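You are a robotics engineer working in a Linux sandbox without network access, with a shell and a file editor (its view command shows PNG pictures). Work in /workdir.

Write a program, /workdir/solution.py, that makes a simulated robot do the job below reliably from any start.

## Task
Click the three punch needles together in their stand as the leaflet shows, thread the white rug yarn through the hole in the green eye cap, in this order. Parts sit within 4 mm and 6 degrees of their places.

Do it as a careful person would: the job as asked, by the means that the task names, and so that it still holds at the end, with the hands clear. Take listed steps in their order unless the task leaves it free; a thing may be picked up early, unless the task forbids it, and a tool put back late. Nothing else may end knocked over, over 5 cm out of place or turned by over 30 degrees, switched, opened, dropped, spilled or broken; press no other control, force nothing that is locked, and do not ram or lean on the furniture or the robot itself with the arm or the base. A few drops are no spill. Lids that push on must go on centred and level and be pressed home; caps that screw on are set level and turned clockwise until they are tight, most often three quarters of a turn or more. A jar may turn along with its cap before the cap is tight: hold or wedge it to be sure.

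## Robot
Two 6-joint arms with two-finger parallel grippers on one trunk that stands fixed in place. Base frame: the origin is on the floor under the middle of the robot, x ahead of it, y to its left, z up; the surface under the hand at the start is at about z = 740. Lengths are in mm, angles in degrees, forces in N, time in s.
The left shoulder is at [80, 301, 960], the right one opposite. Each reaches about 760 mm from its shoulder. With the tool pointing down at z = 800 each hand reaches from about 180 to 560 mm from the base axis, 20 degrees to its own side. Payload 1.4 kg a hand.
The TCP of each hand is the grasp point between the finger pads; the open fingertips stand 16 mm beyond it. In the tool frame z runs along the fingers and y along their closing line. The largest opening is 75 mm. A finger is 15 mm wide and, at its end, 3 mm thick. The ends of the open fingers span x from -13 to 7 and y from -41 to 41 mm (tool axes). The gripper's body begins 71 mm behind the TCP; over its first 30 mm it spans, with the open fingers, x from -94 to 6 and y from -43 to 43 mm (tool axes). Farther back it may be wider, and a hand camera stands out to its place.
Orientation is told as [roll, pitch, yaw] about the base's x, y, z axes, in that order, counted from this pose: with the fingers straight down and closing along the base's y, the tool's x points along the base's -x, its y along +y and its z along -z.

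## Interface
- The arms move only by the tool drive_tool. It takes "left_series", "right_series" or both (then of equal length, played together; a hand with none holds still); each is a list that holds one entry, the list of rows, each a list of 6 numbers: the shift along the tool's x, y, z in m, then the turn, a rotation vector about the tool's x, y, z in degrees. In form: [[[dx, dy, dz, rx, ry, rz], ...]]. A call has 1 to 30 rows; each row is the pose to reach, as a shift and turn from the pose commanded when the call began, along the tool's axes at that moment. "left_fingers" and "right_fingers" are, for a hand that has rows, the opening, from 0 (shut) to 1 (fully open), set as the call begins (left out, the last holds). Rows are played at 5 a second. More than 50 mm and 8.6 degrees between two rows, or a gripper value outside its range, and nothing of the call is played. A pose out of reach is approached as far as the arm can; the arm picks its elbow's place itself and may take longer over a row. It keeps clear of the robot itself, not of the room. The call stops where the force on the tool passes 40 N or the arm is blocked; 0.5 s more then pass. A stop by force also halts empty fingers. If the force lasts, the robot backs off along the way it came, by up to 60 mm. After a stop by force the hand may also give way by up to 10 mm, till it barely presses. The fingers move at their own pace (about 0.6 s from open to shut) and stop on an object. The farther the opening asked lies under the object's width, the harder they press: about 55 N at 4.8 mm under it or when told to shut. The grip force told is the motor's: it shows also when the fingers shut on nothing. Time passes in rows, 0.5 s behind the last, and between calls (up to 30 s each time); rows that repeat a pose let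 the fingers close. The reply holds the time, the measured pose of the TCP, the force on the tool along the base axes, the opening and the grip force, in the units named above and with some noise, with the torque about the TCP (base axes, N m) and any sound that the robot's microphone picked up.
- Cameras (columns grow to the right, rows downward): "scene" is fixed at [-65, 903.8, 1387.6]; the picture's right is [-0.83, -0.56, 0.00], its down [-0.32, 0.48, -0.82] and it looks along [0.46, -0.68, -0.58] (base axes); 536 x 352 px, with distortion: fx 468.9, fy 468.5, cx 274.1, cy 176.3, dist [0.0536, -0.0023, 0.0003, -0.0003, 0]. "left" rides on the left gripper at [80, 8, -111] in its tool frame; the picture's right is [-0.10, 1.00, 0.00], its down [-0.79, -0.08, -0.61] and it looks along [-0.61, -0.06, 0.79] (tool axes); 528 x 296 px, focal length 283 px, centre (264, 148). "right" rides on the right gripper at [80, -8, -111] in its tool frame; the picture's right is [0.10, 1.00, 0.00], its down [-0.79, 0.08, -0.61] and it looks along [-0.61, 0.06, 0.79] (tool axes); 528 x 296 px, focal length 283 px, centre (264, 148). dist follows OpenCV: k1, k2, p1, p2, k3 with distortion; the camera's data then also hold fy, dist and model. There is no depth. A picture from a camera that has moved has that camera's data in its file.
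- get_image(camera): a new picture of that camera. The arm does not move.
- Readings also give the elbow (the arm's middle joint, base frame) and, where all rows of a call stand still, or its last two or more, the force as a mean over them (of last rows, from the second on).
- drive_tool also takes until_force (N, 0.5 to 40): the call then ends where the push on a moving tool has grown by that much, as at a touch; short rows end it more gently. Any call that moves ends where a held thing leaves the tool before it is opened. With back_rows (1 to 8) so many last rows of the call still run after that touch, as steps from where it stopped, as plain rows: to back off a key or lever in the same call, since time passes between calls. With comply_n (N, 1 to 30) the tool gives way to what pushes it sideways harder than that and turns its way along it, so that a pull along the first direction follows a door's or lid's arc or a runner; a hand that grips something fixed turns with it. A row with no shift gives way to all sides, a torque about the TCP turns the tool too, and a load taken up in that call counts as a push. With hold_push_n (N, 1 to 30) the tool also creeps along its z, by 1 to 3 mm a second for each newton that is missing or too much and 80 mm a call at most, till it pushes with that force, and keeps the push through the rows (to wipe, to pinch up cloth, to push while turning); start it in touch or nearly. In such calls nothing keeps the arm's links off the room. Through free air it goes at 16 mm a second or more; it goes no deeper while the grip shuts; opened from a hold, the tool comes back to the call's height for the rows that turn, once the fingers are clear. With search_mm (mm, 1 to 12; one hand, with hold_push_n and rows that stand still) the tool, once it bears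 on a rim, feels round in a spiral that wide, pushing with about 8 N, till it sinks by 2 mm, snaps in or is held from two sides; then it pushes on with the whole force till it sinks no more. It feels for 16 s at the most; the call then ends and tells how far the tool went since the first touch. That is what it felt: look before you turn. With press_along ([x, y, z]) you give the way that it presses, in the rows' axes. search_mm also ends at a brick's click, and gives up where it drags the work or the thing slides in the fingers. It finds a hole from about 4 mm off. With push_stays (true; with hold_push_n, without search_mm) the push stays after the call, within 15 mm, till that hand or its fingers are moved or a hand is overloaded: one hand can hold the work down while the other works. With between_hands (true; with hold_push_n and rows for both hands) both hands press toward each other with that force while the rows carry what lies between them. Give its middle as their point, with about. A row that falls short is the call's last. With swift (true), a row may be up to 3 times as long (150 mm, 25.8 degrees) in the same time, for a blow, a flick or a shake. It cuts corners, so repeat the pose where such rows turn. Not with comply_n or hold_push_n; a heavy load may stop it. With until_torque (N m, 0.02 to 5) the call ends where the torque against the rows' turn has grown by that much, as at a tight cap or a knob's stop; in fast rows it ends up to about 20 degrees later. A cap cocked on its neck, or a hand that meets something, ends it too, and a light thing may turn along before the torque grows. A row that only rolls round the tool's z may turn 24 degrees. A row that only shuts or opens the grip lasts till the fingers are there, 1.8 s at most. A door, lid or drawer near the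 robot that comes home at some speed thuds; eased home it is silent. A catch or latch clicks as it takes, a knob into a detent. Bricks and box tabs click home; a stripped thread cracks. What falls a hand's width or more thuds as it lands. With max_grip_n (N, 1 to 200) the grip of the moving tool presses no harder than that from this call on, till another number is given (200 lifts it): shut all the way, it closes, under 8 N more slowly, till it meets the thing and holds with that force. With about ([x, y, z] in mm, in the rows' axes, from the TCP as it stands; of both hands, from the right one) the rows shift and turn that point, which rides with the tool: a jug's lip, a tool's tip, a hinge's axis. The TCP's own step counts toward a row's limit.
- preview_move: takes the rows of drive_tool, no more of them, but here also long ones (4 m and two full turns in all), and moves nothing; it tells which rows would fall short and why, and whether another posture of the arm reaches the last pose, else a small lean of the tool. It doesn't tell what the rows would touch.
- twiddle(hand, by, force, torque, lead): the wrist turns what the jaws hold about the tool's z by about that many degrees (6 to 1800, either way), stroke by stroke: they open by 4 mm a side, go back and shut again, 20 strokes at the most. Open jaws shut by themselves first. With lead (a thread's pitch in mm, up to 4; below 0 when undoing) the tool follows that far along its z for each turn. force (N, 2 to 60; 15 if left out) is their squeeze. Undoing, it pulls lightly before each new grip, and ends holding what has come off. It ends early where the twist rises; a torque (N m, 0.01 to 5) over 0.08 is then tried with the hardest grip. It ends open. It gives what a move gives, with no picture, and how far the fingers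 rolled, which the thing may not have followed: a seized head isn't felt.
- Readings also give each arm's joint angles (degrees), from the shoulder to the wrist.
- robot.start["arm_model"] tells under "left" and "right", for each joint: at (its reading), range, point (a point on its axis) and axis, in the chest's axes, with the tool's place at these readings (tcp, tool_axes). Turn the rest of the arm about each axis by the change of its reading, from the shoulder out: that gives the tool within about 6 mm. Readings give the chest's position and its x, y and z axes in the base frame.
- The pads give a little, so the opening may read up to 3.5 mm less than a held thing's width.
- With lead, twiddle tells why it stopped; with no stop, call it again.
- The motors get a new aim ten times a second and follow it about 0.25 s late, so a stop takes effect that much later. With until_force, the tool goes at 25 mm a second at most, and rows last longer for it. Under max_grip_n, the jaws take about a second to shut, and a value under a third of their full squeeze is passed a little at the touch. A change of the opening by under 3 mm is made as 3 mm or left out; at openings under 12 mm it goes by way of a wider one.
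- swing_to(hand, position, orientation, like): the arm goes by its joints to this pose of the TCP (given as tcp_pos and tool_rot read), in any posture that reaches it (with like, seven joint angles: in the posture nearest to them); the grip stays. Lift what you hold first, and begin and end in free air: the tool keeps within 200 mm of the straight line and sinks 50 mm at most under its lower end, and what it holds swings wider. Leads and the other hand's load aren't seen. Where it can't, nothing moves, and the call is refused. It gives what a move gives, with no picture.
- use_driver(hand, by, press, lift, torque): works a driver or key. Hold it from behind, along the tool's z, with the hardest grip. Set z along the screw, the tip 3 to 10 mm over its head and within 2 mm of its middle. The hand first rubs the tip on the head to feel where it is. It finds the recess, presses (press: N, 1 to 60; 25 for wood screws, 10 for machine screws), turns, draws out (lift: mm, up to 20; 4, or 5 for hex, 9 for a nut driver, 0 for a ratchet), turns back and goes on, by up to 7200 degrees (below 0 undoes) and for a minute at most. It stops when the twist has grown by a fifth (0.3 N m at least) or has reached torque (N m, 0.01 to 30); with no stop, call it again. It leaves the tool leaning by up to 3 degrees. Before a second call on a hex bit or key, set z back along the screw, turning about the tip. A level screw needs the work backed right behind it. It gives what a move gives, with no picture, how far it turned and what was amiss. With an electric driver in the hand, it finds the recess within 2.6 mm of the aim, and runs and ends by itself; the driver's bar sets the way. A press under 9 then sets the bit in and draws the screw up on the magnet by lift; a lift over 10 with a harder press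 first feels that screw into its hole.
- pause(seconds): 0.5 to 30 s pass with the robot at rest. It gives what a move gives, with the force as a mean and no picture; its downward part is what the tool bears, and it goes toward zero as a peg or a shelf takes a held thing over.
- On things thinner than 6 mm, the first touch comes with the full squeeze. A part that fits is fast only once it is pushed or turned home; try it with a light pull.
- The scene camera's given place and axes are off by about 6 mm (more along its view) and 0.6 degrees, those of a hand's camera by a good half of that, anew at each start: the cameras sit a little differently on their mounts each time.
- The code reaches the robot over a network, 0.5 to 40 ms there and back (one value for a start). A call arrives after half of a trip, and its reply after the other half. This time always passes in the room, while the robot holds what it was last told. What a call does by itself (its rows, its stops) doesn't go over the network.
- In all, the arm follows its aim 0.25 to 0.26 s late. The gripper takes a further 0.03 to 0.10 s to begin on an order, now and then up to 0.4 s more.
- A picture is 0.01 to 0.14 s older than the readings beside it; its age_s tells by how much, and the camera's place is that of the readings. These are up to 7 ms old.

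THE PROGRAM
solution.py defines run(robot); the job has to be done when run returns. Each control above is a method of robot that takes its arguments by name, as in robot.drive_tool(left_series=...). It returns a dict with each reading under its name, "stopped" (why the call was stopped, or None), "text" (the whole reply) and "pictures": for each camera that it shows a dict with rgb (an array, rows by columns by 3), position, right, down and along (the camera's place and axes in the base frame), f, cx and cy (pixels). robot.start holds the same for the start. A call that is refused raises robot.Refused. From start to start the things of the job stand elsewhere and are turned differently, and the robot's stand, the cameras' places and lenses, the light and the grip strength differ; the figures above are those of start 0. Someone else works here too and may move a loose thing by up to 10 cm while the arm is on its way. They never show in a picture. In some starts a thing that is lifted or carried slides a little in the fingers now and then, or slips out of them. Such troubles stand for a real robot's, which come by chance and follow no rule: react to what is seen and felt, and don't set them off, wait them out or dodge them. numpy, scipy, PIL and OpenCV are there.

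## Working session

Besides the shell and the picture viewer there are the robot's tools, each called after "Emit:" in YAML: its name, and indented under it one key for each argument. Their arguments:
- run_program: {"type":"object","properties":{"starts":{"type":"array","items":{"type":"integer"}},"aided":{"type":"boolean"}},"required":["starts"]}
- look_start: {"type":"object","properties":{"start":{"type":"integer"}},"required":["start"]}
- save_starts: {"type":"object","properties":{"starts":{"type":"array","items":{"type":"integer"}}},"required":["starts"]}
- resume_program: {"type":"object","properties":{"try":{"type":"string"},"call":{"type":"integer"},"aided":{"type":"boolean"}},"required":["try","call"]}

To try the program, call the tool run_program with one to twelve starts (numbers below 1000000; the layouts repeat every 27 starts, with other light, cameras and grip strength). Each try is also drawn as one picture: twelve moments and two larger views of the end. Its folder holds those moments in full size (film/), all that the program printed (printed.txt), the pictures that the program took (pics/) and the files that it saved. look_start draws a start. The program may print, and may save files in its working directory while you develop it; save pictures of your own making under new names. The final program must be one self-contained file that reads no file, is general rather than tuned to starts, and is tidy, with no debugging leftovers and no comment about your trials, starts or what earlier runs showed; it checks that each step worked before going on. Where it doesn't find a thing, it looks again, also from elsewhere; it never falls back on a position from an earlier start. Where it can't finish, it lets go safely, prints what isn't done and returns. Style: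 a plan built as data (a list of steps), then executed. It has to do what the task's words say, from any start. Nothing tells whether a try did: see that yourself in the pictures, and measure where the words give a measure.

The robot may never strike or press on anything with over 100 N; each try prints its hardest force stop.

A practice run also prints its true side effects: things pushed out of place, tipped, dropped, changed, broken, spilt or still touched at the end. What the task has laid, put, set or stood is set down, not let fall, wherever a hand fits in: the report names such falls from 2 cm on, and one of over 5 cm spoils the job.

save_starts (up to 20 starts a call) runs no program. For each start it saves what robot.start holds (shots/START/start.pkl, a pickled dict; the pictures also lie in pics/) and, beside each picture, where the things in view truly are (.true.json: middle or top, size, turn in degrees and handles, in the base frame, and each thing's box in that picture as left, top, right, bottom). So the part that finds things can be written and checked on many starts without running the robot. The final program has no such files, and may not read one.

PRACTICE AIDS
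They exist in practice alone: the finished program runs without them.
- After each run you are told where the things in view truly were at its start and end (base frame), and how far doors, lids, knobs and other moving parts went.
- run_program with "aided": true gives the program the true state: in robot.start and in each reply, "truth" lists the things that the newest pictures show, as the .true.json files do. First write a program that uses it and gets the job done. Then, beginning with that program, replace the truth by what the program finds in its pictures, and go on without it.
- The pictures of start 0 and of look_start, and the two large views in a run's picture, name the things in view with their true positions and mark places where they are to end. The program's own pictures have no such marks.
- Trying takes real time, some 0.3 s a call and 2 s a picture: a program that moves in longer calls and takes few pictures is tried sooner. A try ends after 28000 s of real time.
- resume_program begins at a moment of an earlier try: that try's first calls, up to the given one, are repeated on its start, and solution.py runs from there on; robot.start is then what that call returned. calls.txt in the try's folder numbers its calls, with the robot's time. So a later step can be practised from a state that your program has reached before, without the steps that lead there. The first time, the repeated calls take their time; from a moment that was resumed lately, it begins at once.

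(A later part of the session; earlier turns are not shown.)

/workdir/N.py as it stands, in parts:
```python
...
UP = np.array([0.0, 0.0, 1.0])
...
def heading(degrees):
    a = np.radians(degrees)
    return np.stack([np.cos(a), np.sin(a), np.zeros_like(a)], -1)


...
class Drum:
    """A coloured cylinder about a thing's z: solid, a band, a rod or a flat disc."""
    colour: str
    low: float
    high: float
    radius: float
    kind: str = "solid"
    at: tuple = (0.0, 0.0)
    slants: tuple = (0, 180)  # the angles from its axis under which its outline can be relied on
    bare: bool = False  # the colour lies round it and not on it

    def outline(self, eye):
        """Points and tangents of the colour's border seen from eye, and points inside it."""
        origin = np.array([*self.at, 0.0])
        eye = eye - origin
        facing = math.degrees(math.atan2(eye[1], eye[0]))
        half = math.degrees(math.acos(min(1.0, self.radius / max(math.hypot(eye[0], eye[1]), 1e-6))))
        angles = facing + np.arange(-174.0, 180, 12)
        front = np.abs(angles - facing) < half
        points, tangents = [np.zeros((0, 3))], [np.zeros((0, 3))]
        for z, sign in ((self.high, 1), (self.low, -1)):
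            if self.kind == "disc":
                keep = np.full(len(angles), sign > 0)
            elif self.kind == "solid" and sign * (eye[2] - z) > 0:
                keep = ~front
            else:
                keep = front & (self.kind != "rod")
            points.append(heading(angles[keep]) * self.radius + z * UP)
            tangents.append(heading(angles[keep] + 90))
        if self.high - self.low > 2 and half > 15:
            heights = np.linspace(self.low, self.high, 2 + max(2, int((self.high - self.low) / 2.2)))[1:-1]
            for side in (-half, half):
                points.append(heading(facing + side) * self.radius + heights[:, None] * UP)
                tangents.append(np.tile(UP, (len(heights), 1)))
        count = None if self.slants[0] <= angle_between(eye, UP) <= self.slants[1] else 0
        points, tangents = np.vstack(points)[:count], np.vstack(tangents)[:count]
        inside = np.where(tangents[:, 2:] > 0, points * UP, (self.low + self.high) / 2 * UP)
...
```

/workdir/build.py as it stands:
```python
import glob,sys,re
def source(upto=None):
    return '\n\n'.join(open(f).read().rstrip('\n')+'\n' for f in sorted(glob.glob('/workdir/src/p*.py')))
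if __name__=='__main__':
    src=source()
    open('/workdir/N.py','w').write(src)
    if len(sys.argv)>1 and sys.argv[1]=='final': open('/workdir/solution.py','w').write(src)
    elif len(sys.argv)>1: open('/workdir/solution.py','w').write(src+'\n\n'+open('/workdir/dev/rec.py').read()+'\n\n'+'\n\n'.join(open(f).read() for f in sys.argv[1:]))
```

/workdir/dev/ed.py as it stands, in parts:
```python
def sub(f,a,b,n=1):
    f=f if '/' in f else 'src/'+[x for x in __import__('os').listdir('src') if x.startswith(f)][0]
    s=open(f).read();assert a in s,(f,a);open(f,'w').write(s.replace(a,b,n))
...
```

```bash
cd /workdir && cat src/p7*.py && cat src/pa*.py
```

```text
# ---------------------------------------------------------------- the work place: arms, cameras and what is known

PARK = np.array([-55.0, -10, 110, 70, 90, 0])
UNSURVEYED = [Box(at(700, 200, TABLE), np.array([1100, 1600, 170])),
              Box(pose(about(1, -54), [740, 200, 873]), np.array([440, 800, 60])),
              Box(at(900, 200, 880), np.array([300, 800, 280]))]

SLIDING = (3.5, 0.1, 3.5, 0.3, 9, 0)  # mm and degrees by which a part may shift in the fingers


class Cell:
    def __init__(self, robot):
        self.robot = robot
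        first = {name: Picture(data, name) for name, data in robot.start["pictures"].items()}
        self.belief = Belief(first["scene"].told, {})
        self.arms = {hand: Arm(robot, hand, self.belief) for hand in HANDS}
        self.told_mounts = {hand: inverse(self.arms[hand].told) @ first[hand].told for hand in HANDS}
        self.belief.mounts.update(self.told_mounts)
        self.furniture = {"unsurveyed": UNSURVEYED}
        self.last_seen, self.span, self.stand_misses = {}, None, 0
        self.yarn, self.yarn_hand, self.yarn_way, self.far_end = None, None, None, None
        self.rng = np.random.default_rng(0)

    @property
    def postures(self):
        return {hand: arm.q for hand, arm in self.arms.items()}

    def known(self):
        return [name for name in THINGS if name in self.belief.frames]

    def place(self, name):
        return self.belief.place(name, self.postures)

    def parent(self, name):
        return self.belief.frames[name][0]

    def held_by(self, hand):
        return [name for name in self.known() if self.parent(name) == hand]

    def borne_by(self, name):
        return [other for other in self.known() if self.parent(other) == name]

    def forget(self, name):
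        """Give up a part's place, and the places of those on it."""
        for other in self.borne_by(name):
            self.forget(other)
        self.last_seen[name] = pos(self.place(name))
        del self.belief.frames[name]

    def thing(self, name):
        """A thing with those of its features that the parts put together leave in sight."""
        thing = THINGS[name]
        if name == "stand":
            filled = [PARTS[point].colour for point in self.borne_by(name)]
            return replace(thing, drums=[drum for drum in thing.drums if not drum.bare or drum.colour not in filled])
        if thing.kind == "point" and self.place(name)[2, 2] > 0.9:
            stub = [Drum(thing.colour, 7, 17, 3, slants=(0, 36), bare=True)]
            drums = [replace(drum, slants=(40, 180)) for drum in thing.drums] + [Drum(thing.colour, 7, 7, 7.4, "disc", slants=(0, 40))]
            return replace(thing, drums=[] if self.borne_by(name) else stub if self.parent(name) == "stand" else drums)
        return thing

    def shape(self, name):
        return THINGS[name].shape(self.place(name))

    def shapes(self, skip=()):
        """The things and the furniture, as obstacles."""
        things = [self.shape(name) for name in self.known() if name not in skip]
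        return things + [shape for name, shapes in self.furniture.items() if name not in skip for shape in shapes]

    def screens(self):
        """The furniture that can hide a part from a camera."""
        return self.furniture.get("point block", []) + self.furniture.get("leaflet", [])[:1]

    def arm_shapes(self, hand):
        arm = self.arms[hand]
        return arm_shapes(hand, arm.q, arm.tool, arm.gap)

    def obstacles(self, hand):
        return self.shapes(self.held_by(hand)) + self.arm_shapes(OTHER[hand])

    def hand_balls(self, hand):
        """The gripper and what it holds."""
        balls = [gripper_balls(hand, self.arms[hand].gap)]
        balls += [part_balls(THINGS[name], self.belief.relative(name)) for name in self.held_by(hand)]
        return np.vstack(balls)

    def arm_balls(self, hand, q, balls):
        """Centres and radii of the balls of a hand and its arm."""
        links, radii = link_balls(hand, q)
        return np.concatenate([carry(self.belief.tool(hand, q), balls[:, :3]), links], -2), np.append(balls[:, 3], radii)

    def rooms(self, hand, q, obstacles, balls, reach):
        """How far each ball of the hand and the arm stays from the table, the trunk and the obstacles."""
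        points, radii = self.arm_balls(hand, q, balls)
        rooms = np.minimum(clearance(points, radii, obstacles, reach), points[..., 2] - radii - TABLE)
        rooms[..., -1] = np.minimum(rooms[..., -1], 2 * body_room(hand, q, balls))
        return rooms

    def room(self, hand, q, obstacles, balls=None, reach=40.0):
        return self.rooms(hand, q, obstacles, self.hand_balls(hand) if balls is None else balls, reach).min(-1)

    def route(self, hand, goal, margin=22.0):
        """Postures that lead an arm to goal by straight joint moves, or None."""
        arm, obstacles, balls = self.arms[hand], self.obstacles(hand), self.hand_balls(hand)
        ends = np.array([arm.q, goal])
        tight = self.room(hand, ends, obstacles, balls)

        def free(a, b):
            way = np.linspace(a, b, 4 + int(np.abs(a - b) @ [0.5, 0.5, 0.4, 0.25, 0.2, 0.1]))
            gone = np.abs(way[:, None] - ends) @ [1, 1, 0.8, 0.5, 0.4, 0.2]
            needed = np.minimum(margin, (np.minimum(0.8 * tight, tight) - 0.5 + 0.7 * gone).min(-1))
            return np.all(self.room(hand, way, obstacles, balls, margin + 1) >= needed)

        if free(*ends):
            return [goal]
        tools = self.belief.tool(hand, ends)
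        lifts = self.rng.uniform([-120, -60, 30], [30, 60, 220], (30, 1, 3))
        mixed = ends[0] + self.rng.uniform(-0.1, 1.1, (120, 6)) * (ends[1] - ends[0])
        extra = np.vstack([arm.joints_for(shifted(tools, lifts)).reshape(-1, 6),
                           mixed + self.rng.normal([0, -20, 0, 5, 0, 0], [8, 18, 20, 20, 12, 10], (120, 6))])
        extra = extra[joint_room(extra) > 2]
        nodes = np.vstack([ends, extra[self.room(hand, extra, obstacles, balls, margin + 6) > margin + 5]])
        costs, checked = norm((nodes[:, None] - nodes) * [1, 1, 1, 0.7, 0.6, 0.4]) + 8, set()
        for _ in range(150):
            previous = dijkstra(costs, indices=0, return_predecessors=True)[1]
            if previous[1] < 0:
                break
            chain = [1]
            while chain[0] != 0:
                chain.insert(0, previous[chain[0]])
            for a, b in zip(chain, chain[1:]):
                if (a, b) not in checked and not free(nodes[a], nodes[b]):
                    costs[a, b] = costs[b, a] = 0
                    break
                checked.add((a, b))
            else:
                return list(nodes[chain[1:]])
        return None

    def go(self, hand, goal, pace=32.0):
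        """Take an arm to a posture round everything that is known."""
        if joint_room(goal) < -1.5:
            raise Trouble(f"the {hand} arm cannot reach there")
        if np.abs(goal - self.arms[hand].q).max() < 0.5:
            return
        stations = self.route(hand, goal) or self.route(hand, goal, 10.0)
        if stations is None:
            raise Trouble(f"no free way for the {hand} arm")
        self.arms[hand].swing(stations, pace)

    def park(self, hand):
        if np.abs(self.arms[hand].q - PARK).max() > 3:
            self.go(hand, PARK)

    def snap(self, camera):
        picture = Picture(self.robot.get_image(camera=camera)["pictures"][camera], camera)
        if camera in HANDS:
            self.arms[camera].sharpen(picture.told @ inverse(self.told_mounts[camera]))
            picture.gap = self.arms[camera].gap
        picture.postures = self.postures
        self.situate(picture)
        return picture

    def situate(self, picture):
        picture.place = self.belief.camera(picture)
        if picture.camera in HANDS:
            picture.screens = gripper_screens(self.belief.mounts[picture.camera], picture.gap)

    def viewpoints(self, hand, targets, distances, slants, count, obstacles, margin=25.0):
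        """Random free postures in which a hand's camera has a target in the clear upper middle of its view."""
        draw = self.rng.uniform
        slant = np.radians(draw(*slants, count))[:, None]
        ways = heading(draw(0, 360, count)) * np.sin(slant) - UP * np.cos(slant)
        aims = np.atleast_2d(targets)[self.rng.integers(len(np.atleast_2d(targets)), size=count)]
        cameras = pose(frame_along(ways) @ about(2, draw(0, 360, count)) @ about(0, -11),
                       aims - ways * np.exp(draw(*np.log(distances), count))[:, None])
        tools = cameras @ inverse(self.belief.mounts[hand])
        q = self.arms[hand].joints_for(tools[joint_room(solve_joints(hand, tools)) > 0][:4000])
        q = q[joint_room(q) > 6]
        q = q[self.room(hand, q, obstacles, reach=margin + 1) > margin]
        return q, self.belief.tool(hand, q) @ self.belief.mounts[hand]

    def check_stand(self, misses=2):
        if self.stand_misses >= misses:
            raise Trouble("the stand is not where it was", "stand")

    def best_view(self, target, slants, hands, rate, keep_off=()):
        """The hand and posture that best show a spot from close by along a free line of sight, or None."""
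        offers = []
        for hand in hands:
            obstacles = [*(self.shapes() if len(hands) > 1 else self.obstacles(hand)), *keep_off]
            q, cameras = self.viewpoints(hand, target, (115, 430), slants, 30000, obstacles, 20.0)
            sights, distances = unit(target - pos(cameras)), norm(target - pos(cameras))
            lines = target - sights[:, None] * np.geomspace(35, 170, 12)[:, None]
            scores = np.clip(clearance(lines, 0, obstacles, 15).min(-1) / 12, 0.01, 1) * rate(sights) / distances
            scores *= np.minimum(joint_room(q) / 14, 1) / (1 + norm(q - self.arms[hand].q) / 500)
            offers += [(scores[k], hand, q[k]) for k in np.argsort(-scores)[:1]]
        return max(offers, key=lambda offer: offer[0])[1:] if offers else None

    def view(self, target, slants, hands=HANDS, rate=lambda sights: 1):
        """Look at a spot; rate weighs the lines of sight. With both hands to choose from, the other one is parked."""
        best = self.best_view(target, slants, hands, rate) or self.best_view(target, (0, 80), hands, rate)
        if best is None:
            raise Trouble("no camera can be brought near")
        hand, q = best
        if len(hands) > 1:
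            self.park(OTHER[hand])
        self.go(hand, q)
        return self.look(hand)

    def sight(self, picture, name, doubt, shapes, tipped=0):
        """Look for a thing's outline in a picture near where it is believed to be."""
        thing, guess = self.thing(name), self.belief.place(name, picture.postures) @ nudge([0, 0, 0, 0, tipped, 0])
        blur = 2.5 * math.sqrt(np.trace(doubt[:3, :3]) / 2) * picture.f[0] / norm(picture.local(pos(guess)))
        if blur > 6:
            guess = rough_fit(picture, guess, thing.drums, min(1.2 * blur, 24))
        width = np.clip(2 + blur, 3, 6)
        floor = np.diag(np.square([0.7, 0.7, 0.7, 0.7, 0.7, 0.7]))
        place, (edges,) = fit_outline(lambda place, span: [thing.trace(picture, place, span, shapes)], guess,
                                      np.linalg.inv(3 * doubt + floor), (width, max(width / 2, 2.5), 2))
        return Sighting(edges, place)

    def sight_slid(self, picture, name, doubt, shapes):
        """A clear sighting of a held part that has slid or tipped in the fingers, or None."""
        doubt = doubt + np.diag(np.square(SLIDING))
        best = max((self.sight(picture, name, doubt, shapes, tipped) for tipped in (0, -14, 14)), key=lambda seen: seen.hits)
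        if best.hits < max(20, 0.62 * best.looked):
            return None
        self.belief.loosen(name, SLIDING)
        return best

    def sightings(self, picture, names=None):
        """What a picture confirms of the known things, and which it should show but does not."""
        known = self.known()
        places = {name: self.belief.place(name, picture.postures) for name in known}
        names = [name for name in names or known if self.thing(name).drums
                 and picture.shows(carry(places[name], THINGS[name].middles()), -15).any()
                 and norm(picture.local(pos(places[name]))) < 650]
        found, missed, other_hand = {}, [], OTHER[picture.camera]
        fixed = self.screens() + arm_shapes(
            other_hand, picture.postures[other_hand], self.belief.place(other_hand, picture.postures), self.arms[other_hand].gap)
        for name, doubt in self.belief.doubts(picture, names).items():
            shapes = [THINGS[other].shape(places[other]) for other in known if other != name]
            sighting = self.sight(picture, name, doubt, shapes + fixed)
            r = sighting.residuals(inverse(picture.place) @ places[name])
            surprise = r @ np.linalg.solve(sighting.root @ doubt @ sighting.root.T + np.eye(6), r)
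            if sighting.hits >= max(10, 0.45 * sighting.looked) and surprise < 40:
                found[name] = sighting
            elif self.parent(name) in HANDS and (slid := self.sight_slid(picture, name, doubt, shapes + fixed)):
                found[name] = slid
            elif sighting.looked >= 20:
                missed.append(name)
        return found, missed

    def look(self, hand):
        """Take a picture and learn from it; it keeps the names of what it found and missed."""
        picture = self.snap(hand)
        picture.found, picture.missed = self.sightings(picture)
        if picture.found:
            self.belief.absorb([(picture, picture.found)], rounds=3)
        if any(self.parent(name) not in (None, *HANDS) or name == "stand" for name in picture.found):
            self.stand_misses = 0
        elif "stand" in picture.missed:
            self.stand_misses += 1
        return picture
# ---------------------------------------------------------------- taking, seating and clicking a part

PRESS_FORCES = (5, 9, 12, 15, 17, 19, 21, 24, 27, 30, 30)
EASY_ENOUGH = 0.22


def read_eye(cell, name):
    """Look at a cap from above and turn its frame along the hole of its eye."""
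    target = carry(cell.place(name), EYE_CENTRE * UP)
    picture = cell.view(target, (0, 40), rate=lambda sights: 1 / (1 + (angle_between(sights, -UP) / 12) ** 2))
    if name not in picture.found:
        return False
    threaded = name == EYED and cell.far_end is not None
    cell.belief.roll(name, eye_roll(picture, cell.place(name), 36 if threaded else 90))
    return True


def close_on(cell, name, grasp):
    """Come down round a part, looking at it on the way, and shut the fingers on it."""
    hand, arm, grip, hold = grasp.hand, cell.arms[grasp.hand], grasp.grip, hold_for(grasp.grip, grasp.pitch)

    def target(height):
        return shifted(rolled(cell.place(name), grasp.roll) @ inverse(hold), height * UP)

    for checked in (False, True):
        cell.park(OTHER[hand])
        arm.set_fingers(grip.opening)
        cell.go(hand, arm.joints_for(target(HOVER)))
        if name in cell.look(hand).missed and cell.parent(name) is None:
            raise Trouble(f"the {name} is not where it was")
        if checked or not (cell.parent(name) and cell.stand_misses):
            break
        check_seated(cell, name)
    arm.slide(target(10))
    cell.look(hand)
    arm.slide(target(1), free=False)
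    arm.settle(target(0), grip.pad, 1.0)
    arm.grip = grip
    arm.set_fingers(0)
    arm.hold_still(2)
    if not -3.5 < arm.gap - grip.width < 1.5:
        raise Trouble(f"the fingers did not shut on the {name}")


def let_go(cell, hand, opening):
    """Open a hand and lift it clear."""
    arm = cell.arms[hand]
    arm.set_fingers(opening)
    arm.slide(shifted(arm.tool, HOVER * UP))


def check_hold(cell, name):
    """Make sure that a part is still in the fingers, and allow for its having slid."""
    arm = cell.arms[cell.parent(name)]
    if arm.gap < min(arm.grip.width / 3, arm.grip.width - 4):
        cell.forget(name)
        raise Trouble(f"the {name} slipped out of the fingers")
    cell.belief.loosen(name, (0.5, 0.05, 0.5, 0.1, 1.5, 0))


def pick(cell, name, grasp):
    arm = cell.arms[grasp.hand]
    close_on(cell, name, grasp)
    hold = inverse(arm.tool) @ rolled(cell.place(name), grasp.roll)
    hold = pose(about(1, math.degrees(math.atan2(hold[0, 2], hold[2, 2]))), pos(hold) * [1, 0, 1])
    cell.belief.put(name, hold, (1, 0.4, 1, 0.7, 3, 0.01), grasp.hand)
    arm.slide(shifted(arm.tool, HOVER * UP))
    check_hold(cell, name)
    cell.look(grasp.hand)


def sink(arm, target, point, down_to):
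    """Lower a point of the tool in short steps to a height over its target; tells whether it got there."""
    for _ in range(14):
        height = -arm.miss(target(0), point)[2]
        if height < down_to:
            return True
        if arm.force[2] > 7:
            break
        arm.creep(target(max(height - 2.5, down_to - 1.2)), point, rows=3)
    return height < down_to + 1.5


def lay_down(cell, name, place):
    """Set a held part down on the table."""
    hand, part = cell.parent(name), PARTS[name]
    arm = cell.arms[hand]

    def target(height):
        return shifted(place @ inverse(cell.belief.relative(name)), height * UP)

    cell.go(hand, arm.joints_for(target(HOVER)))
    check_hold(cell, name)
    cell.look(hand)
    arm.slide(target(6))
    sink(arm, target, arm.grip.pad, 1.8)
    cell.belief.put(name, *resting(part, place))
    let_go(cell, hand, arm.grip.opening)


def seat(cell, name, roll):
    """Lower a held part onto what it belongs on, watched by the other hand's camera, and let go of it."""
    hand, part, support = cell.parent(name), PARTS[name], support_of(name)
    arm, watcher = cell.arms[hand], OTHER[hand]
    scores = seat_options(cell, hand, name, cell.belief.relative(name))
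    scores = ndimage.uniform_filter1d(scores, 3, mode="wrap") * (scores > 0)
    roll = ROLLS[np.argmax(scores * (ROLLS % 180 == roll % 180) if part.kind == "cap" else scores)]
    enter = {"point": NEEDLE[part.colour], "handle": 10, "cap": 7}[part.kind]

    def target(height):
        place = rolled(cell.place(support) @ seat_on_support(name), roll)
        return shifted(place @ inverse(cell.belief.relative(name)), height * UP)

    def mouth():
        return carry(cell.belief.relative(name), [0, 0, part.stages[0, 0]])

    cell.go(hand, arm.joints_for(target(enter + 25)))
    for _ in range(3):
        check_hold(cell, name)
        pictures = [cell.look(hand)]
        arm.slide(target(enter + 12))
        spot, own = carry(arm.tool, mouth()) - 6 * UP, pos(pictures[0].place)
        lowered = arm_shapes(hand, arm.joints_for(target(0)), target(0), GRIPS[part.kind].opening)
        eyes = [hand]
        if part.kind != "point" or not {name, "stand"} <= set(pictures[0].found):
            if best := cell.best_view(spot, (35, 80), (watcher,), lambda sights: 0.3 + norm(np.cross(sights, unit(spot - own))) ** 2, lowered):
                cell.go(*best)
                eyes.insert(0, watcher)
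        pictures += [cell.look(eye) for eye in eyes]
        if not any(name in picture.found for picture in pictures):
            raise Trouble(f"the {name} does not sit in the fingers as it did")
        cell.check_stand()
        for _ in range(2):
            arm.settle(target(enter + 4), mouth(), 0.8)
            check_hold(cell, name)
            for eye in eyes:
                cell.look(eye)
        arm.settle(target(enter + 3), mouth(), 1.0)
        if part.kind == "point":
            arm.slide(target(enter - 7), free=False, pace=4)
            if -arm.miss(target(enter - 7), mouth())[2] < 4:
                arm.slide(target(5), free=False, pace=6)
        if sink(arm, target, mouth(), 7 if part.kind == "point" else 2.2):
            break
        arm.slide(target(enter + 15))
    else:
        raise Trouble(f"the {name} does not go on")
    check_hold(cell, name)
    arm.set_fingers(GRIPS[part.kind].opening)
    cell.belief.put(name, seat_on_support(name), (0.3, 0.3, 0.1 if part.kind == "point" else 1, 0.5, 0.5, 0.01), support)
    cell.park(watcher)
    arm.slide(shifted(arm.tool, HOVER * UP))


def check_seated(cell, name):
    """Make sure by sight that a part stands in its place."""
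    target, rate = carry(cell.place(name), cell.thing(name).middles().mean(0)), lambda sights: 1
    for _ in range(4):
        picture = cell.view(target, (0, 30) if PARTS[name].kind == "point" else (45, 70), rate=rate)
        if name in picture.found:
            return
        rate = from_elsewhere(picture, target)
    cell.check_stand()
    cell.forget(name)
    raise Trouble(f"the {name} is not in its place", name)


def set_in_place(cell, name):
    """Take a part, if need be by way of a better place on the table, and seat it."""
    for relays_left in (2, 1, 0):
        locate(cell, name)
        if PARTS[name].kind == "cap":
            read_eye(cell, name)
        grasps, table = pick_grasps(cell, name), seat_table(cell, name)
        if not grasps:
            raise Trouble(f"no hand can get at the {name}")
        grasp = best_direct(name, grasps, table)
        if grasp.score > EASY_ENOUGH or not relays_left:
            break
        carrier, place = plan_relay(cell, name, grasps, table)
        if carrier.score < 1.5 * grasp.score:
            break
        pick(cell, name, carrier)
        lay_down(cell, name, place)
    if grasp.score <= 0:
        raise Trouble(f"no hand can both take and seat the {name}")
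    pick(cell, name, grasp)
    seat(cell, name, grasp.roll)
    check_seated(cell, name)


def click(cell, name):
    """Press a part home until it is heard to snap in."""
    grasp, grip = plan_press(cell, name), PRESS_GRIPS[PARTS[name].kind]
    arm = cell.arms[grasp.hand]
    close_on(cell, name, grasp)
    rest, goal, snaps = arm.aim.copy(), arm.tool, arm.snaps
    for force in PRESS_FORCES:
        arm.lean(force, goal, grip.pad)
        if arm.snaps > snaps:
            break
    arm.send(np.linspace(arm.aim, rest, 6)[1:])
    let_go(cell, grasp.hand, grip.opening)
    cell.belief.put(name, seat_on_support(name), (0.2, 0.2, 0.2, 0.3, 0.3, 0.01), support_of(name))
    if arm.snaps == snaps:
        check_seated(cell, name)
        raise Trouble(f"the {name} did not click")


def eye_error(cell, name):
    """By how many degrees a cap's eye is turned from standing across the stand, as the middle one of three looks."""
    errors = []
    for _ in range(5):
        if len(errors) < 3 and read_eye(cell, name):
            errors.append(bearing(rot(cell.place(name))[:, 0]) - bearing(rot(cell.place("stand"))[:, 0]))
    if not errors:
        check_seated(cell, name)
        raise Trouble(f"the eye of the {name} cannot be made out")
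    cell.belief.put(name, seat_on_support(name), (0.2, 0.2, 0.2, 0.3, 0.3, 0.01), support_of(name))
    return wrap(errors[0] + np.median(wrap(np.subtract(errors, errors[0]), 180)), 180)


def square_eye(cell, name):
    """Turn a needle by its cap until the eye stands as the leaflet shows it."""
    grip = PRESS_GRIPS["cap"]
    for allowed in (2.2, 2.5, 3, 3.5):
        error = eye_error(cell, name)
        if abs(error) < allowed:
            return
        grasp = plan_press(cell, name)
        arm = cell.arms[grasp.hand]
        close_on(cell, name, grasp)
        pivot = at(*carry(arm.tool, grip.pad))
        turns = np.linspace(0, -np.clip(error, -20, 20), 2 + int(min(abs(error), 20) / 5))[1:]
        for goal in rolled(pivot, turns) @ inverse(pivot) @ arm.tool:
            arm.creep(goal, grip.pad, rows=4)
        let_go(cell, grasp.hand, grip.opening)
    raise Trouble(f"the eye of the {name} does not come square")
```

```bash
cd /workdir && cat src/pd*.py src/p6*.py src/p0*.py
```

```text
# ---------------------------------------------------------------- the plan

TRIES = 5


@dataclass
class Step:
    words: str
    action: callable
    subject: str = None  # when this is undone, so is the step
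    arguments: tuple = ()
    done: bool = False
    failures: int = 0


def finish(cell):
    for hand in HANDS:
        cell.park(hand)


def make_plan(cell):
    """The leaflet's steps, each for the three needles, the hardest to get at first; then the yarn."""
    def remoteness(colour):
        return carry(cell.place("stand"), [*HOLES[colour], 0])[0] + 40 * (colour == "blue")

    plan = [Step("find the stand", find_stand, "stand")]
    for kind, colour in itertools.product(KINDS, sorted(COLOURS, key=remoteness, reverse=True)):
        name = f"{colour} {kind}"
        plan.append(Step(f"put the {name} in its place", set_in_place, name, (name,)))
        if kind != "point":
            plan.append(Step(f"click the {name} home", click, name, (name,)))
        if kind == "cap":
            plan.append(Step(f"turn the eye of the {name} across the stand", square_eye, name, (name,)))
    return plan + [Step("take the end of the yarn", take_yarn, "yarn"),
                   Step("push the yarn into the green eye", feed_yarn, "yarn"),
                   Step("draw the yarn through the green eye", draw_yarn, "yarn"),
                   Step("check the threaded eye", check_eye, "yarn"),
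                   Step("take the hands away", finish)]


def put_aside(cell, name):
    """Lay a held part down wherever it can be taken again."""
    hand = cell.parent(name)
    check_hold(cell, name)
    rated = relay_places(cell, name, seat_table(cell, name))
    score, place = plan_laying(cell, hand, name, cell.belief.relative(name), 0, *rated)
    if score <= 0:
        raise Trouble(f"there is no place to lay the {name}")
    lay_down(cell, name, place)


def clear_hand(cell, hand):
    """Leave a hand empty and out of the way, with what it held laid down."""
    arm = cell.arms[hand]
    if np.abs(arm.q - PARK).max() < 3:
        return
    empty = not cell.held_by(hand) and cell.yarn_hand != hand
    if empty and arm.opening == 0 and arm.gap > 2:
        arm.set_fingers(arm.gap + 16)
    for lift in (HOVER, HOVER / 3):
        if pos(arm.tool)[2] < STAND_TOP + 150 and joint_room(arm.joints_for(shifted(arm.tool, lift * UP))) > 0:
            arm.slide(shifted(arm.tool, lift * UP), pace=8)
            break
    for name in cell.held_by(hand):
        put_aside(cell, name)
    if cell.yarn_hand == hand:
        lay_yarn(cell)
    cell.park(hand)


def recover(cell):
    """Clear both hands, trying again where that goes wrong itself."""
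    for hand in sorted(HANDS, key=lambda hand: bool(cell.held_by(hand)) or cell.yarn_hand == hand) * 3:
        try:
            clear_hand(cell, hand)
        except (Trouble, cell.robot.Refused) as trouble:
            print(f"While clearing the {hand} hand: {trouble}")


def execute(cell, plan):
    """Do the first step that is not done, until all are or one keeps failing; tells whether all are."""
    while step := next((step for step in plan if not step.done), None):
        if step.failures >= TRIES:
            return False
        try:
            step.action(cell, *step.arguments)
            step.done = True
        except (Trouble, cell.robot.Refused) as trouble:
            print(f"Could not {step.words}: {trouble}")
            step.failures += 1
            undone = {getattr(trouble, "undone", None), "yarn" if cell.yarn_hand else None} - {None}
            recover(cell)
            for other in plan:
                other.done &= other.subject not in undone
    return True


def run(robot):
    cell = Cell(robot)
    plan = [Step("look the table over", survey)]
    if execute(cell, plan):
        plan += make_plan(cell)
        execute(cell, plan)
    for step in plan:
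        if not step.done:
            print(f"Not done: {step.words}")
# ---------------------------------------------------------------- moving an arm

DEAD_BAND = np.array([0.25, 0.85, 0.48, 0.46, 0.39, 0.39])  # degrees by which friction holds a joint off its aim
PLAY = np.array([0.19, 0.06, 0.02, 0.04, 0.08, 0.08])  # degrees of slack behind the motor
SCATTER = np.array([0.12, 0.2, 0.15, 0.18, 0.12, 0.12])  # degrees by which a short step of a joint misses
STRICT, LAX = np.array([1, 1, 0.6, 0.7, 0.7, 0.5]), np.array([1, 1, 1, 0.1, 0.1, 0.1])  # weights on shift and turn
STIFFNESS = np.radians([75.0, 75, 75, 15, 11, 11])  # N m for each degree
FULL_GAP = 75.0


class Trouble(Exception):
    """A step did not work out; undone names what has to be done over because of that."""

    def __init__(self, words, undone=None):
        super().__init__(words)
        self.undone = undone


class Arm:
    """Drives one arm along true paths, making up for the friction and slack of its joints."""

    def __init__(self, robot, hand, belief):
        self.robot, self.hand, self.belief = robot, hand, belief
        self.slack, self.snaps, self.bumps, self.grip = np.zeros(6), 0, [], None
        self.read(robot.start)
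        self.aim = self.motor.copy()
        self.opening = self.gap

    def read(self, reply):
        def reading(name):
            return reply[f"{self.hand}_{name}"]

        self.told = pose(told_rotation(reading("tool_rot")), reading("tcp_pos"))
        self.motor = np.delete(reading("joint angles"), 2)
        self.sharpen(self.told)
        self.gap = reading("finger_gap")
        self.force = np.array(reply.get(f"{self.hand}_mean force") or reading("ft_force"))
        self.torque = np.array(reading("ft_torque"))
        self.text = reply["text"]
        self.snaps += "snap" in str(reply.get("heard"))

    def sharpen(self, told):
        """A told pose gives the joint angles more finely than their own readings."""
        exact = solve_joints(self.hand, told)
        if np.all(np.abs(exact - self.motor) < 0.6):
            self.motor = exact

    @property
    def q(self):
        return self.motor - self.slack

    @property
    def tool(self):
        return self.belief.tool(self.hand, self.q)

    def joints_for(self, T, near=None):
        """Joint angles that put the true tool at poses T; NaN where there are none."""
        q = np.broadcast_to(self.q if near is None else near, T.shape[:-2] + (6,))
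        for _ in range(4):
            found = solve_joints(self.hand, T @ inverse(self.belief.tool(self.hand, q)) @ forward(self.hand, q))
            q = np.where(np.isnan(found), q, found)
        return found

    def send(self, aims, **options):
        """Play joint aims as rows, with more between those that lie too far apart."""
        aims = np.vstack([self.aim, aims])
        steps = offset_of(forward(self.hand, aims[:-1]), forward(self.hand, aims[1:]))
        counts = 1 + np.maximum(norm(steps[:, :3]) / 44, norm(steps[:, 3:]) / 7.6).astype(int)
        aims = np.vstack([np.linspace(a, b, count + 1)[1:] for a, b, count in zip(aims, aims[1:], counts)])
        for rows in np.split(aims, range(30, len(aims), 30)):
            before = self.motor
            moves = offset_of(forward(self.hand, self.aim), forward(self.hand, rows)) * [1e-3, 1e-3, 1e-3, 1, 1, 1]
            reply = self.robot.drive_tool(**{f"{self.hand}_series": [moves.tolist()]}, **options)
            self.read(reply)
            self.slack = np.clip(self.slack + self.motor - before, -PLAY, PLAY)
            self.belief.travel(self.hand, np.abs(self.motor - before).sum())
            self.aim = rows[-1].copy()
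            if reply["stopped"] or "out of reach" in self.text:
                self.aim = self.motor.copy()
                self.bumps.append(self.tool)
                raise Trouble(f"the {self.hand} arm stopped short")

    def follow(self, path, free=True, **options):
        """Take the joints through a path, a row for each of its points; free says that it ends in free air."""
        for begin in range(0, len(path), 29):
            lead = np.clip(self.aim - self.q, -DEAD_BAND - PLAY, DEAD_BAND + PLAY)
            turning, run, aims = self.q, np.zeros(6), []
            for q in path[begin:begin + 29]:
                step = np.where(np.abs(q - turning) > 0.03, q - turning, 0)
                lead = np.where(step != 0, np.sign(step) * (DEAD_BAND + PLAY), lead)
                run = np.where(step * run < 0, step, run + step)
                turning = turning + step
                aims.append(turning + lead)
            self.send(np.array(aims + aims[-1:]), **options)
            self.slack = np.where(np.abs(run) > 0.6, np.sign(run) * PLAY, self.slack)
            if begin + 29 >= len(path):
                self.come_to_rest()
            if free and norm(self.force) < 8:
                off = self.motor + (np.abs(run) > 0.6) * np.sign(run) * DEAD_BAND - self.aim
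                usual = np.where(np.abs(run) > 0.6, 0.3, DEAD_BAND + 0.3)
                self.aim += off - np.clip(off, -usual, usual)

    def paced(self, path, pace):
        """Rows along a finely divided joint path, easing in and out; pace is the longest step in mm."""
        tools = forward(self.hand, path)
        steps = offset_of(tools[:-1], tools[1:])
        effort = np.max([norm(steps[:, :3]) / pace, norm(steps[:, 3:]) / min(5.8, 0.4 * pace),
                         np.abs(np.diff(path, axis=0)).max(-1) / 8], 0)
        done = np.concatenate([[0], np.cumsum(effort + 1e-9)])
        count = int(done[-1] + 1.5) + 1
        speed = np.minimum(1, np.minimum(np.arange(count) + 0.8, np.arange(count)[::-1] + 0.8) / 2)
        marks = np.cumsum(speed) / speed.sum() * done[-1]
        return np.column_stack([np.interp(marks, done, angles) for angles in path.T])

    def swing(self, stations, pace=32.0):
        """Go by the joints through the given postures."""
        rows, last = [], self.q
        for q in stations:
            rows.append(self.paced(np.linspace(last, q, 24), pace))
            last = q
        self.follow(np.vstack(rows))

    def slide(self, *goals, pace=12.0, **options):
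        """Take the tool along straight lines through true poses."""
        rows, last = [], self.tool
        for goal in goals:
            path = self.joints_for(blend(last, goal, np.linspace(0, 1, 16)))
            if not joint_room(path[1:]).min() > -1.5:
                raise Trouble(f"the {self.hand} arm cannot reach along that line")
            rows.append(self.paced(path, pace))
            last = goal
        self.follow(np.vstack(rows), **options)

    def miss(self, goal, point):
        """The shift of a point of the tool and the turn, in base axes, that are still missing to a true pose."""
        return np.concatenate([carry(goal, point) - carry(self.tool, point), turn_of(rot(goal) @ rot(self.tool).T)])

    def rates(self, point):
        """Shift of a point of the tool (mm) and turn (degrees) in base axes for a degree of each joint."""
        J = jacobian(self.hand, self.q)
        lever = spin(rot(self.tool), point)
        return np.vstack([np.radians(1000 * J[:3] + np.cross(J[3:].T, lever).T), J[3:]])

    def creep(self, goal, point=(0, 0, 0), weights=STRICT, rows=1):
        """One short step toward a true pose, by as few joints as will do, since each one that moves adds scatter."""
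        J, miss = self.rates(point) * weights[:, None], self.miss(goal, point) * weights
        used = np.array(list(itertools.product((0, 1), repeat=6)))
        steps = np.linalg.pinv(J * used[:, None]) @ miss * used
        step = steps[np.argmin(norm(steps @ J.T - miss) ** 2 + used @ (SCATTER * norm(J.T)) ** 2)]
        way, lead = np.sign(step), self.aim - self.motor
        lead = np.where(way * lead > 0.6 * DEAD_BAND, lead, way * DEAD_BAND)
        taut = np.where(step != 0, self.q + way * PLAY + lead, self.aim)
        if step.any():
            self.send(np.linspace(taut + step, taut, rows)[::-1])

    def settle(self, goal, point=(0, 0, 0), within=0.6, weights=STRICT):
        """Creep on until a point of the tool is where a true pose has it; each try is content with a little less."""
        for allowed in within + 0.07 * np.arange(16):
            if norm(self.miss(goal, point) * weights * [1, 1, 1, 0.6, 0.6, 0.6]) < allowed:
                break
            self.creep(goal, point, weights)
            if norm(self.force) > 12 and norm(self.miss(goal, point)[:3]) > 2.5:
                self.bumps.append(self.tool)
                raise Trouble(f"something is in the way of the {self.hand} hand")

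    def lean(self, force, goal, point):
        """One step toward pressing straight down with a force at a point of the tool, which keeps the goal's attitude."""
        J = self.rates(point)
        torque = np.degrees(J[:3].T @ np.clip(self.force - force * UP, -5, 5)) / 1000
        upright = np.linalg.solve(J, self.miss(goal, point) * [0.3, 0.3, 0, 0.5, 0.5, 0.5])
        aims = np.linspace(self.aim, self.aim + 0.7 * torque / STIFFNESS + upright, 4)
        self.send(aims[[1, 2, 3, 3, 3, 3]])

    def hold_still(self, rows=3, **options):
        self.send(np.tile(self.aim, (rows, 1)), **options)

    def come_to_rest(self):
        """A stretched arm goes on swaying after a move."""
        for _ in range(4 if self.q[2] < 48 else 0):
            before = self.motor
            self.hold_still(2)
            if np.abs(self.motor - before).max() < 0.4:
                break

    def set_fingers(self, opening, **options):
        self.opening = opening
        self.hold_still(1, **{f"{self.hand}_fingers": float(np.clip(opening / FULL_GAP, 0, 1))}, **options)
"""Click three punch needles together in their stand and thread the green one."""

import itertools
import math
from dataclasses import dataclass, replace

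import cv2
import numpy as np
from scipy import ndimage
from scipy.linalg import block_diag
from scipy.sparse.csgraph import dijkstra
from scipy.spatial import ConvexHull
from scipy.spatial.transform import Rotation
```

```bash
cd /workdir && cat dev/t_e.py dev/ck.py dev/ed.py; ls runs | tail -8; ls runs/031_start0 | head -30
```

```text
from ck import *
for d in sys.argv[1:]:
  for k,n,cell,p,T in looks(d):
    if n not in cell.known(): continue
    f,m=cell.sightings(p)
    if n in m or 'stand' in m: print(k,n,cell.parent(n),'found',list(f),'missed',m)
    elif cell.parent(n)=='stand' and n in f: print('   ',k,n,f[n].hits,f[n].looked)
from looks import *
import glob,plot,os
def ck(d,n=None):
    fs=sorted(glob.glob(f'/workdir/runs/{d}/ck_*.pkl'));f=fs[0] if n is None else [x for x in fs if int(x[-8:-4])<=n][-1]
    return Un(open(f,'rb')).load()[1]
def plan_image(cell,pics,s=None):
    for p in pics: cell.situate(p)
    tot=w=0
    for p in pics:
        im,k=in_plan(p,p.rgb,TABLE+5);k=k**3;tot=tot+im*k[...,None];w=w+k[...,None]
    im=cv2.resize((tot/(w+1e-9)).clip(0,255).astype(np.uint8)[...,::-1],None,fx=1.5,fy=1.5)
    px=lambda P:np.round(((np.asarray(P)[...,:2]-PLAN_CORNER)/PLAN_STEP+.5)*1.5).astype(np.int32)
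    for n,shapes in list(cell.furniture.items())+[('stand',[cell.shape('stand')])]:
        for b in shapes:
            if isinstance(b,Box): cv2.polylines(im,[cv2.convexHull(px(carry(b.place,np.array(list(itertools.product((-.5,.5),repeat=3)))*b.size)))],True,{'leaflet':(255,0,0),'skein':(0,0,255),'point block':(0,160,0),'handle rest':(255,0,255)}.get(n,(0,255,255)),1)
    for n in cell.known():
        if n in PARTS: cv2.circle(im,tuple(px(pos(cell.place(n)))),9,(0,0,0),1)
    if cell.yarn is not None: cv2.polylines(im,[px(cell.yarn)],False,(0,0,255),1);cv2.circle(im,tuple(px(cell.yarn[0])),4,(255,0,0),1)
    im=np.ascontiguousarray(np.rot90(im[:,::1][::-1],1)[:, :])
    if s is not None: cv2.putText(im,str(s),(5,20),0,.7,(0,0,255),2)
    return im
def draw_boxes(cell,p,names=None,scale=1.5):
    im=cv2.resize(p.rgb.clip(0,255).astype(np.uint8)[...,::-1],None,fx=scale,fy=scale,interpolation=cv2.INTER_CUBIC)
    C=np.array(list(itertools.product((-.5,.5),repeat=3)))
    for n,shapes in cell.furniture.items():
        if names and n not in names: continue
        for b in shapes:
            if not isinstance(b,Box): continue
            for a,c in itertools.combinations(C,2):
                if np.abs(a-c).sum()==1:
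                    P=carry(b.place,np.linspace(a,c,80)*b.size);P=P[p.local(P)[:,2]>20]
                    for u in p.project(P): cv2.circle(im,tuple(int(x) for x in np.round(np.clip((u+.5)*scale-.5,-9999,9999))),1,{'leaflet':(255,0,0),'skein':(0,0,255),'point block':(0,160,0),'handle rest':(255,0,255)}.get(n,(0,255,255)),-1)
    return im
def edge_crop(cell,p,n,half=40,scale=4):
    T=cell.belief.place(n,p.postures);o=OTHER[p.camera]
    sh=[THINGS[x].shape(cell.belief.place(x,p.postures)) for x in cell.known() if x!=n]+cell.screens()+arm_shapes(o,p.postures[o],cell.arms[o].tool,cell.arms[o].gap)
    s=cell.sight(p,n,cell.belief.doubts(p,[n])[n],sh);T=p.place@s.relative;th=cell.thing(n)
    E=th.trace(p,T,2,sh);c=carry(T,th.middles().mean(0));u=np.round(p.project(c)).astype(int);im=crop(p,c,half,scale)
    px=lambda v:tuple(int(x) for x in np.round((v-u+half+.5)*scale-.5))
    own=[] if th.stages is None else [Lathe(T,th.stages+[.4,-.4,-.8])]
    for d in th.drums:
        P=carry(T,d.outline(carry(inverse(T),pos(p.place)))[0]);P=P[p.shows(P,3)];P=P[~hidden_by(sh+own,pos(p.place),P)]
        for v in p.project(P): cv2.circle(im,px(v),1,(0,0,255),-1)
    for v,m in zip(p.project(carry(T,E.points)),E.misses(T)): cv2.circle(im,px(v),1,(0,255,0) if abs(m)<1.1 else (0,255,255),-1)
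    cv2.putText(im,f'{s.hits}/{s.looked}',(3,14),0,.5,(255,255,255),1);return im
def sub(f,a,b,n=1):
    f=f if '/' in f else 'src/'+[x for x in __import__('os').listdir('src') if x.startswith(f)][0]
    s=open(f).read();assert a in s,(f,a);open(f,'w').write(s.replace(a,b,n))
def between(f,a,b,new):
    f=f if '/' in f else 'src/'+[x for x in __import__('os').listdir('src') if x.startswith(f)][0]
    s=open(f).read();i=s.index(a);j=s.index(b,i+1) if b else len(s);open(f,'w').write(s[:i]+new+s[j:])
027_start0
029_start0
029_start18
030_start0
030_start18
031_start0
031_start18
032_start18
calls.txt
ck_0059.pkl
ck_0097.pkl
ck_0156.pkl
ck_0192.pkl
ck_0232.pkl
ck_0252.pkl
ck_0299.pkl
ck_0319.pkl
ck_0361.pkl
ck_0379.pkl
ck_0429.pkl
ck_0450.pkl
ck_0456.pkl
ck_0503.pkl
ck_0520.pkl
ck_0544.pkl
ck_0603.pkl
ck_0624.pkl
ck_0630.pkl
ck_0657.pkl
ck_0678.pkl
film
film.png
log.txt
looks.pkl
o001_.png
o002_.png
o003_.png
o004_.png
```

```bash
cd /workdir && export OMP_NUM_THREADS=1 OPENBLAS_NUM_THREADS=1 && cat dev/looks.py && cat src/p5*.py && python3 - <<'E'
import sys;sys.path.insert(0,'dev')
from ed import *
sub('p3','''    bare: bool = False  # the colour lies round it and not on it
''','''    bare: bool = False  # the colour lies round it and not on it
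    bevel: float = 0.0
''')
sub('p3','''        for z, sign in ((self.high, 1), (self.low, -1)):
            if self.kind == "disc":''','''        steep = abs(eye[2]) > math.hypot(eye[0], eye[1])
        for z, sign in ((self.high, 1), (self.low, -1)):
            if self.kind == "disc":''')
sub('p3','''            points.append(heading(angles[keep]) * self.radius + z * UP)
''','''            points.append(heading(angles[keep]) * (self.radius - self.bevel * (not steep)) + (z - sign * self.bevel * steep) * UP)
''')
E
python3 build.py
```

```text
from load import *
import N
class Un(pickle.Unpickler):
    def persistent_load(self,k): return None if k=='robot' else getattr(N,k[6:])
class FakeArm: pass
def looks(d):
    f=open(f'/workdir/runs/{d}/looks.pkl','rb')
    while True:
        try: k,n,B,p,furn,gaps,T=Un(f).load()
        except EOFError: return
        for h in HANDS:
            if (h,'stretch') not in B.slots: B.renew((h,'stretch'),*ARM_ERRORS['stretch'][::-1])
        cell=Cell.__new__(Cell);cell.belief=B;cell.furniture=furn;cell.arms={};cell.rng=np.random.default_rng(0)
        for h in HANDS:
            a=FakeArm();a.q=p.postures[h];a.gap=gaps[h];a.tool=B.tool(h,a.q);cell.arms[h]=a
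        p.rgb=p.rgb.astype(np.float32);p.after=p.place;cell.situate(p)
        yield k,n,cell,p,{t['name']:t for t in T or []}
def crop(p,point,half=22,scale=5,pts=None,col=(0,255,255)):
    u=np.round(p.project(point)).astype(int);im=cv2.copyMakeBorder(p.rgb.clip(0,255).astype(np.uint8)[...,::-1],200,200,200,200,0)
    im=cv2.resize(im[u[1]+200-half:u[1]+200+half,u[0]+200-half:u[0]+200+half],None,fx=scale,fy=scale,interpolation=cv2.INTER_CUBIC)
    if pts is not None:
        for v in p.project(pts): cv2.circle(im,tuple(int(x) for x in np.round((v-u+half+.5)*scale-.5)),1,col,-1)
    return im
# ---------------------------------------------------------------- estimating where everything is

ARM_ERRORS = {  # mean and spread of what makes a tool lie off its reading
    "base": ((0, 0, -3, 0, -0.9, 0), (12, 5, 5, 0.5, 0.5, 0.5)),
    "zero": ((0, 0, 0, 0, 0, 0), (0.6, 0.6, 0.5, 2.6, 2, 2.6)),
    "bend": ((0, 0.03, 0.04, 0.4, 0.6, 0.07), (0.001, 0.03, 0.03, 0.25, 0.25, 0.1)),
    "flange": ((0, 0, 0, 0, 0, 0), (1, 1, 1, 0.3, 0.3, 0.3)),
    "stretch": ((-2, 0, 0, 0, 0, 0), (4, 0.01, 1.3, 0.01, 0.25, 0.01)),
    "drift": ((0, 0, 0, 0, 0, 0), (0.4, 0.4, 0.4, 0.08, 0.08, 0.08)),
}
SCENE_SPREAD = (8, 8, 12, 0.8, 0.8, 0.8)


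class Belief:
    """One Gaussian over the errors of the arms and the scene camera and the places of the things."""

    def __init__(self, scene_told, mounts):
        self.mean, self.cov = np.zeros(0), np.zeros((0, 0))
        self.slots, self.frames, self.mounts = {}, {}, mounts
        for hand, (error, (mean, spread)) in itertools.product(HANDS, ARM_ERRORS.items()):
            self.renew((hand, error), spread, mean)
        self.put("scene", scene_told, SCENE_SPREAD)

    def renew(self, key, spread, mean=0.0):
        if key not in self.slots:
            self.slots[key] = slice(len(self.mean), len(self.mean) + 6)
            self.mean, self.cov = np.append(self.mean, np.zeros(6)), block_diag(self.cov, np.eye(6))
        slot = self.slots[key]
        self.mean[slot] = mean
        self.cov[slot, :] = self.cov[:, slot] = 0
        self.cov[slot, slot] = np.diag(np.square(spread))

    def put(self, name, relative, spread, parent=None):
        """Start afresh on a thing, at a pose in the frame of its parent: the base, a hand or a thing."""
        self.frames[name] = parent, relative
        self.renew(name, spread)

    def loosen(self, key, spread):
        self.cov[self.slots[key], self.slots[key]] += np.diag(np.square(spread))

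    def roll(self, name, degrees):
        """Turn the frame of a round thing about its own axis."""
        (parent, relative), slot, R = self.frames[name], self.slots[name], about(2, degrees)
        self.frames[name] = parent, relative @ pose(R, np.zeros(3))
        change = block_diag(R.T, R.T)
        self.mean[slot] = change @ self.mean[slot]
        self.cov[slot, :] = change @ self.cov[slot, :]
        self.cov[:, slot] = self.cov[:, slot] @ change.T

    def travel(self, hand, degrees):
        """An arm's local error fades as it moves on."""
        keep, slot = math.exp(-degrees / 60), self.slots[hand, "drift"]
        self.mean[slot] *= keep
        self.cov[slot, :] *= keep
        self.cov[:, slot] *= keep
        self.loosen((hand, "drift"), np.multiply(ARM_ERRORS["drift"][1], math.sqrt(1 - keep**2)))

    def tool(self, hand, q, x=None):
        """The true pose of a tool at joint angles q."""
        base, zero, bend, flange, stretch, drift = ((self.mean if x is None else x)[..., self.slots[hand, error]]
                                                    for error in ARM_ERRORS)
        foot, plane = at(*arm_base(hand)), about(2, -SIDE[hand] * q[..., 0])
        bent = forward(hand, q + zero + bend * weight_torques(hand, q))
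        tool = foot @ nudge(base) @ inverse(foot) @ bent @ nudge(flange + drift)
        stretch = stretch * np.exp((35 - np.maximum(q[..., 2:3], 28)) / 15)
        return pose(turn(spin(plane, stretch[..., 3:])) @ rot(tool), pos(tool) + spin(plane, stretch[..., :3]))

    def relative(self, name, x=None):
        return self.frames[name][1] @ nudge((self.mean if x is None else x)[..., self.slots[name]])

    def place(self, name, postures, x=None, known=None):
        known = {} if known is None else known
        if name not in known:
            if name in HANDS:
                known[name] = self.tool(name, postures[name], x)
            elif self.frames[name][0] is None:
                known[name] = self.relative(name, x)
            else:
                known[name] = self.place(self.frames[name][0], postures, x, known) @ self.relative(name, x)
        return known[name]

    def camera(self, picture, x=None, known=None):
        return self.place(picture.camera, picture.postures, x, known) @ self.mounts.get(picture.camera, np.eye(4))

    def trials(self, x):
        return x + 1e-3 * np.vstack([np.zeros(len(x)), np.eye(len(x))])

    def spread_between(self, poses):
        """Covariance of a nudge of the first pose, given the poses of all trial states."""
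        J = offset_of(poses[0], poses[1:]).T / 1e-3
        return J @ self.cov @ J.T

    def doubts(self, picture, names):
        """For each thing, the covariance of its pose as seen from the picture's camera."""
        x, known = self.trials(self.mean), {}
        back = inverse(self.camera(picture, x, known))
        return {name: self.spread_between(back @ self.place(name, picture.postures, x, known)) for name in names}

    def absorb(self, views, shake=0.3, rounds=2):
        """Take in pictures with their sightings; shake scales the error that each picture has on its own."""
        size, x = len(self.mean), self.mean.copy()
        prior = np.linalg.inv(self.cov)
        own = shake * np.array(ARM_ERRORS["drift"][1])
        shakes = np.zeros((len(views), 6))
        for turn_number in range(rounds):
            H, g, eliminated = prior.copy(), prior @ (self.mean - x), []
            for (picture, sightings), now in zip(views, shakes):
                trial, known = self.trials(np.concatenate([x, now])), {}
                back = inverse(self.camera(picture, trial, known) @ nudge(trial[:, size:] * own))
                A, b = block_diag(np.zeros((size, size)), np.eye(6)), np.concatenate([np.zeros(size), -now])
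                for name, sighting in sightings.items():
                    r = sighting.residuals(back @ self.place(name, picture.postures, trial, known))
                    J = (r[1:] - r[0]).T / 1e-3
                    weight = 1 / (1 + r[0] @ r[0] / 30) if turn_number > rounds // 2 - 1 else 1.0
                    A, b = A + weight * J.T @ J, b - weight * J.T @ r[0]
                solved = np.linalg.solve(A[size:, size:], np.column_stack([A[size:, :size], b[size:]]))
                H += A[:size, :size] - A[:size, size:] @ solved[:, :size]
                g += b[:size] - A[:size, size:] @ solved[:, size]
                eliminated.append(solved)
            step = np.linalg.solve(H, g)
            x += step
            shakes += [solved[:, size] - solved[:, :size] @ step for solved in eliminated]
        self.mean, self.cov = x, np.linalg.inv((H + H.T) / 2)
        for (picture, _), now in zip(views, shakes):
            picture.place = self.camera(picture) @ nudge(now * own)
```

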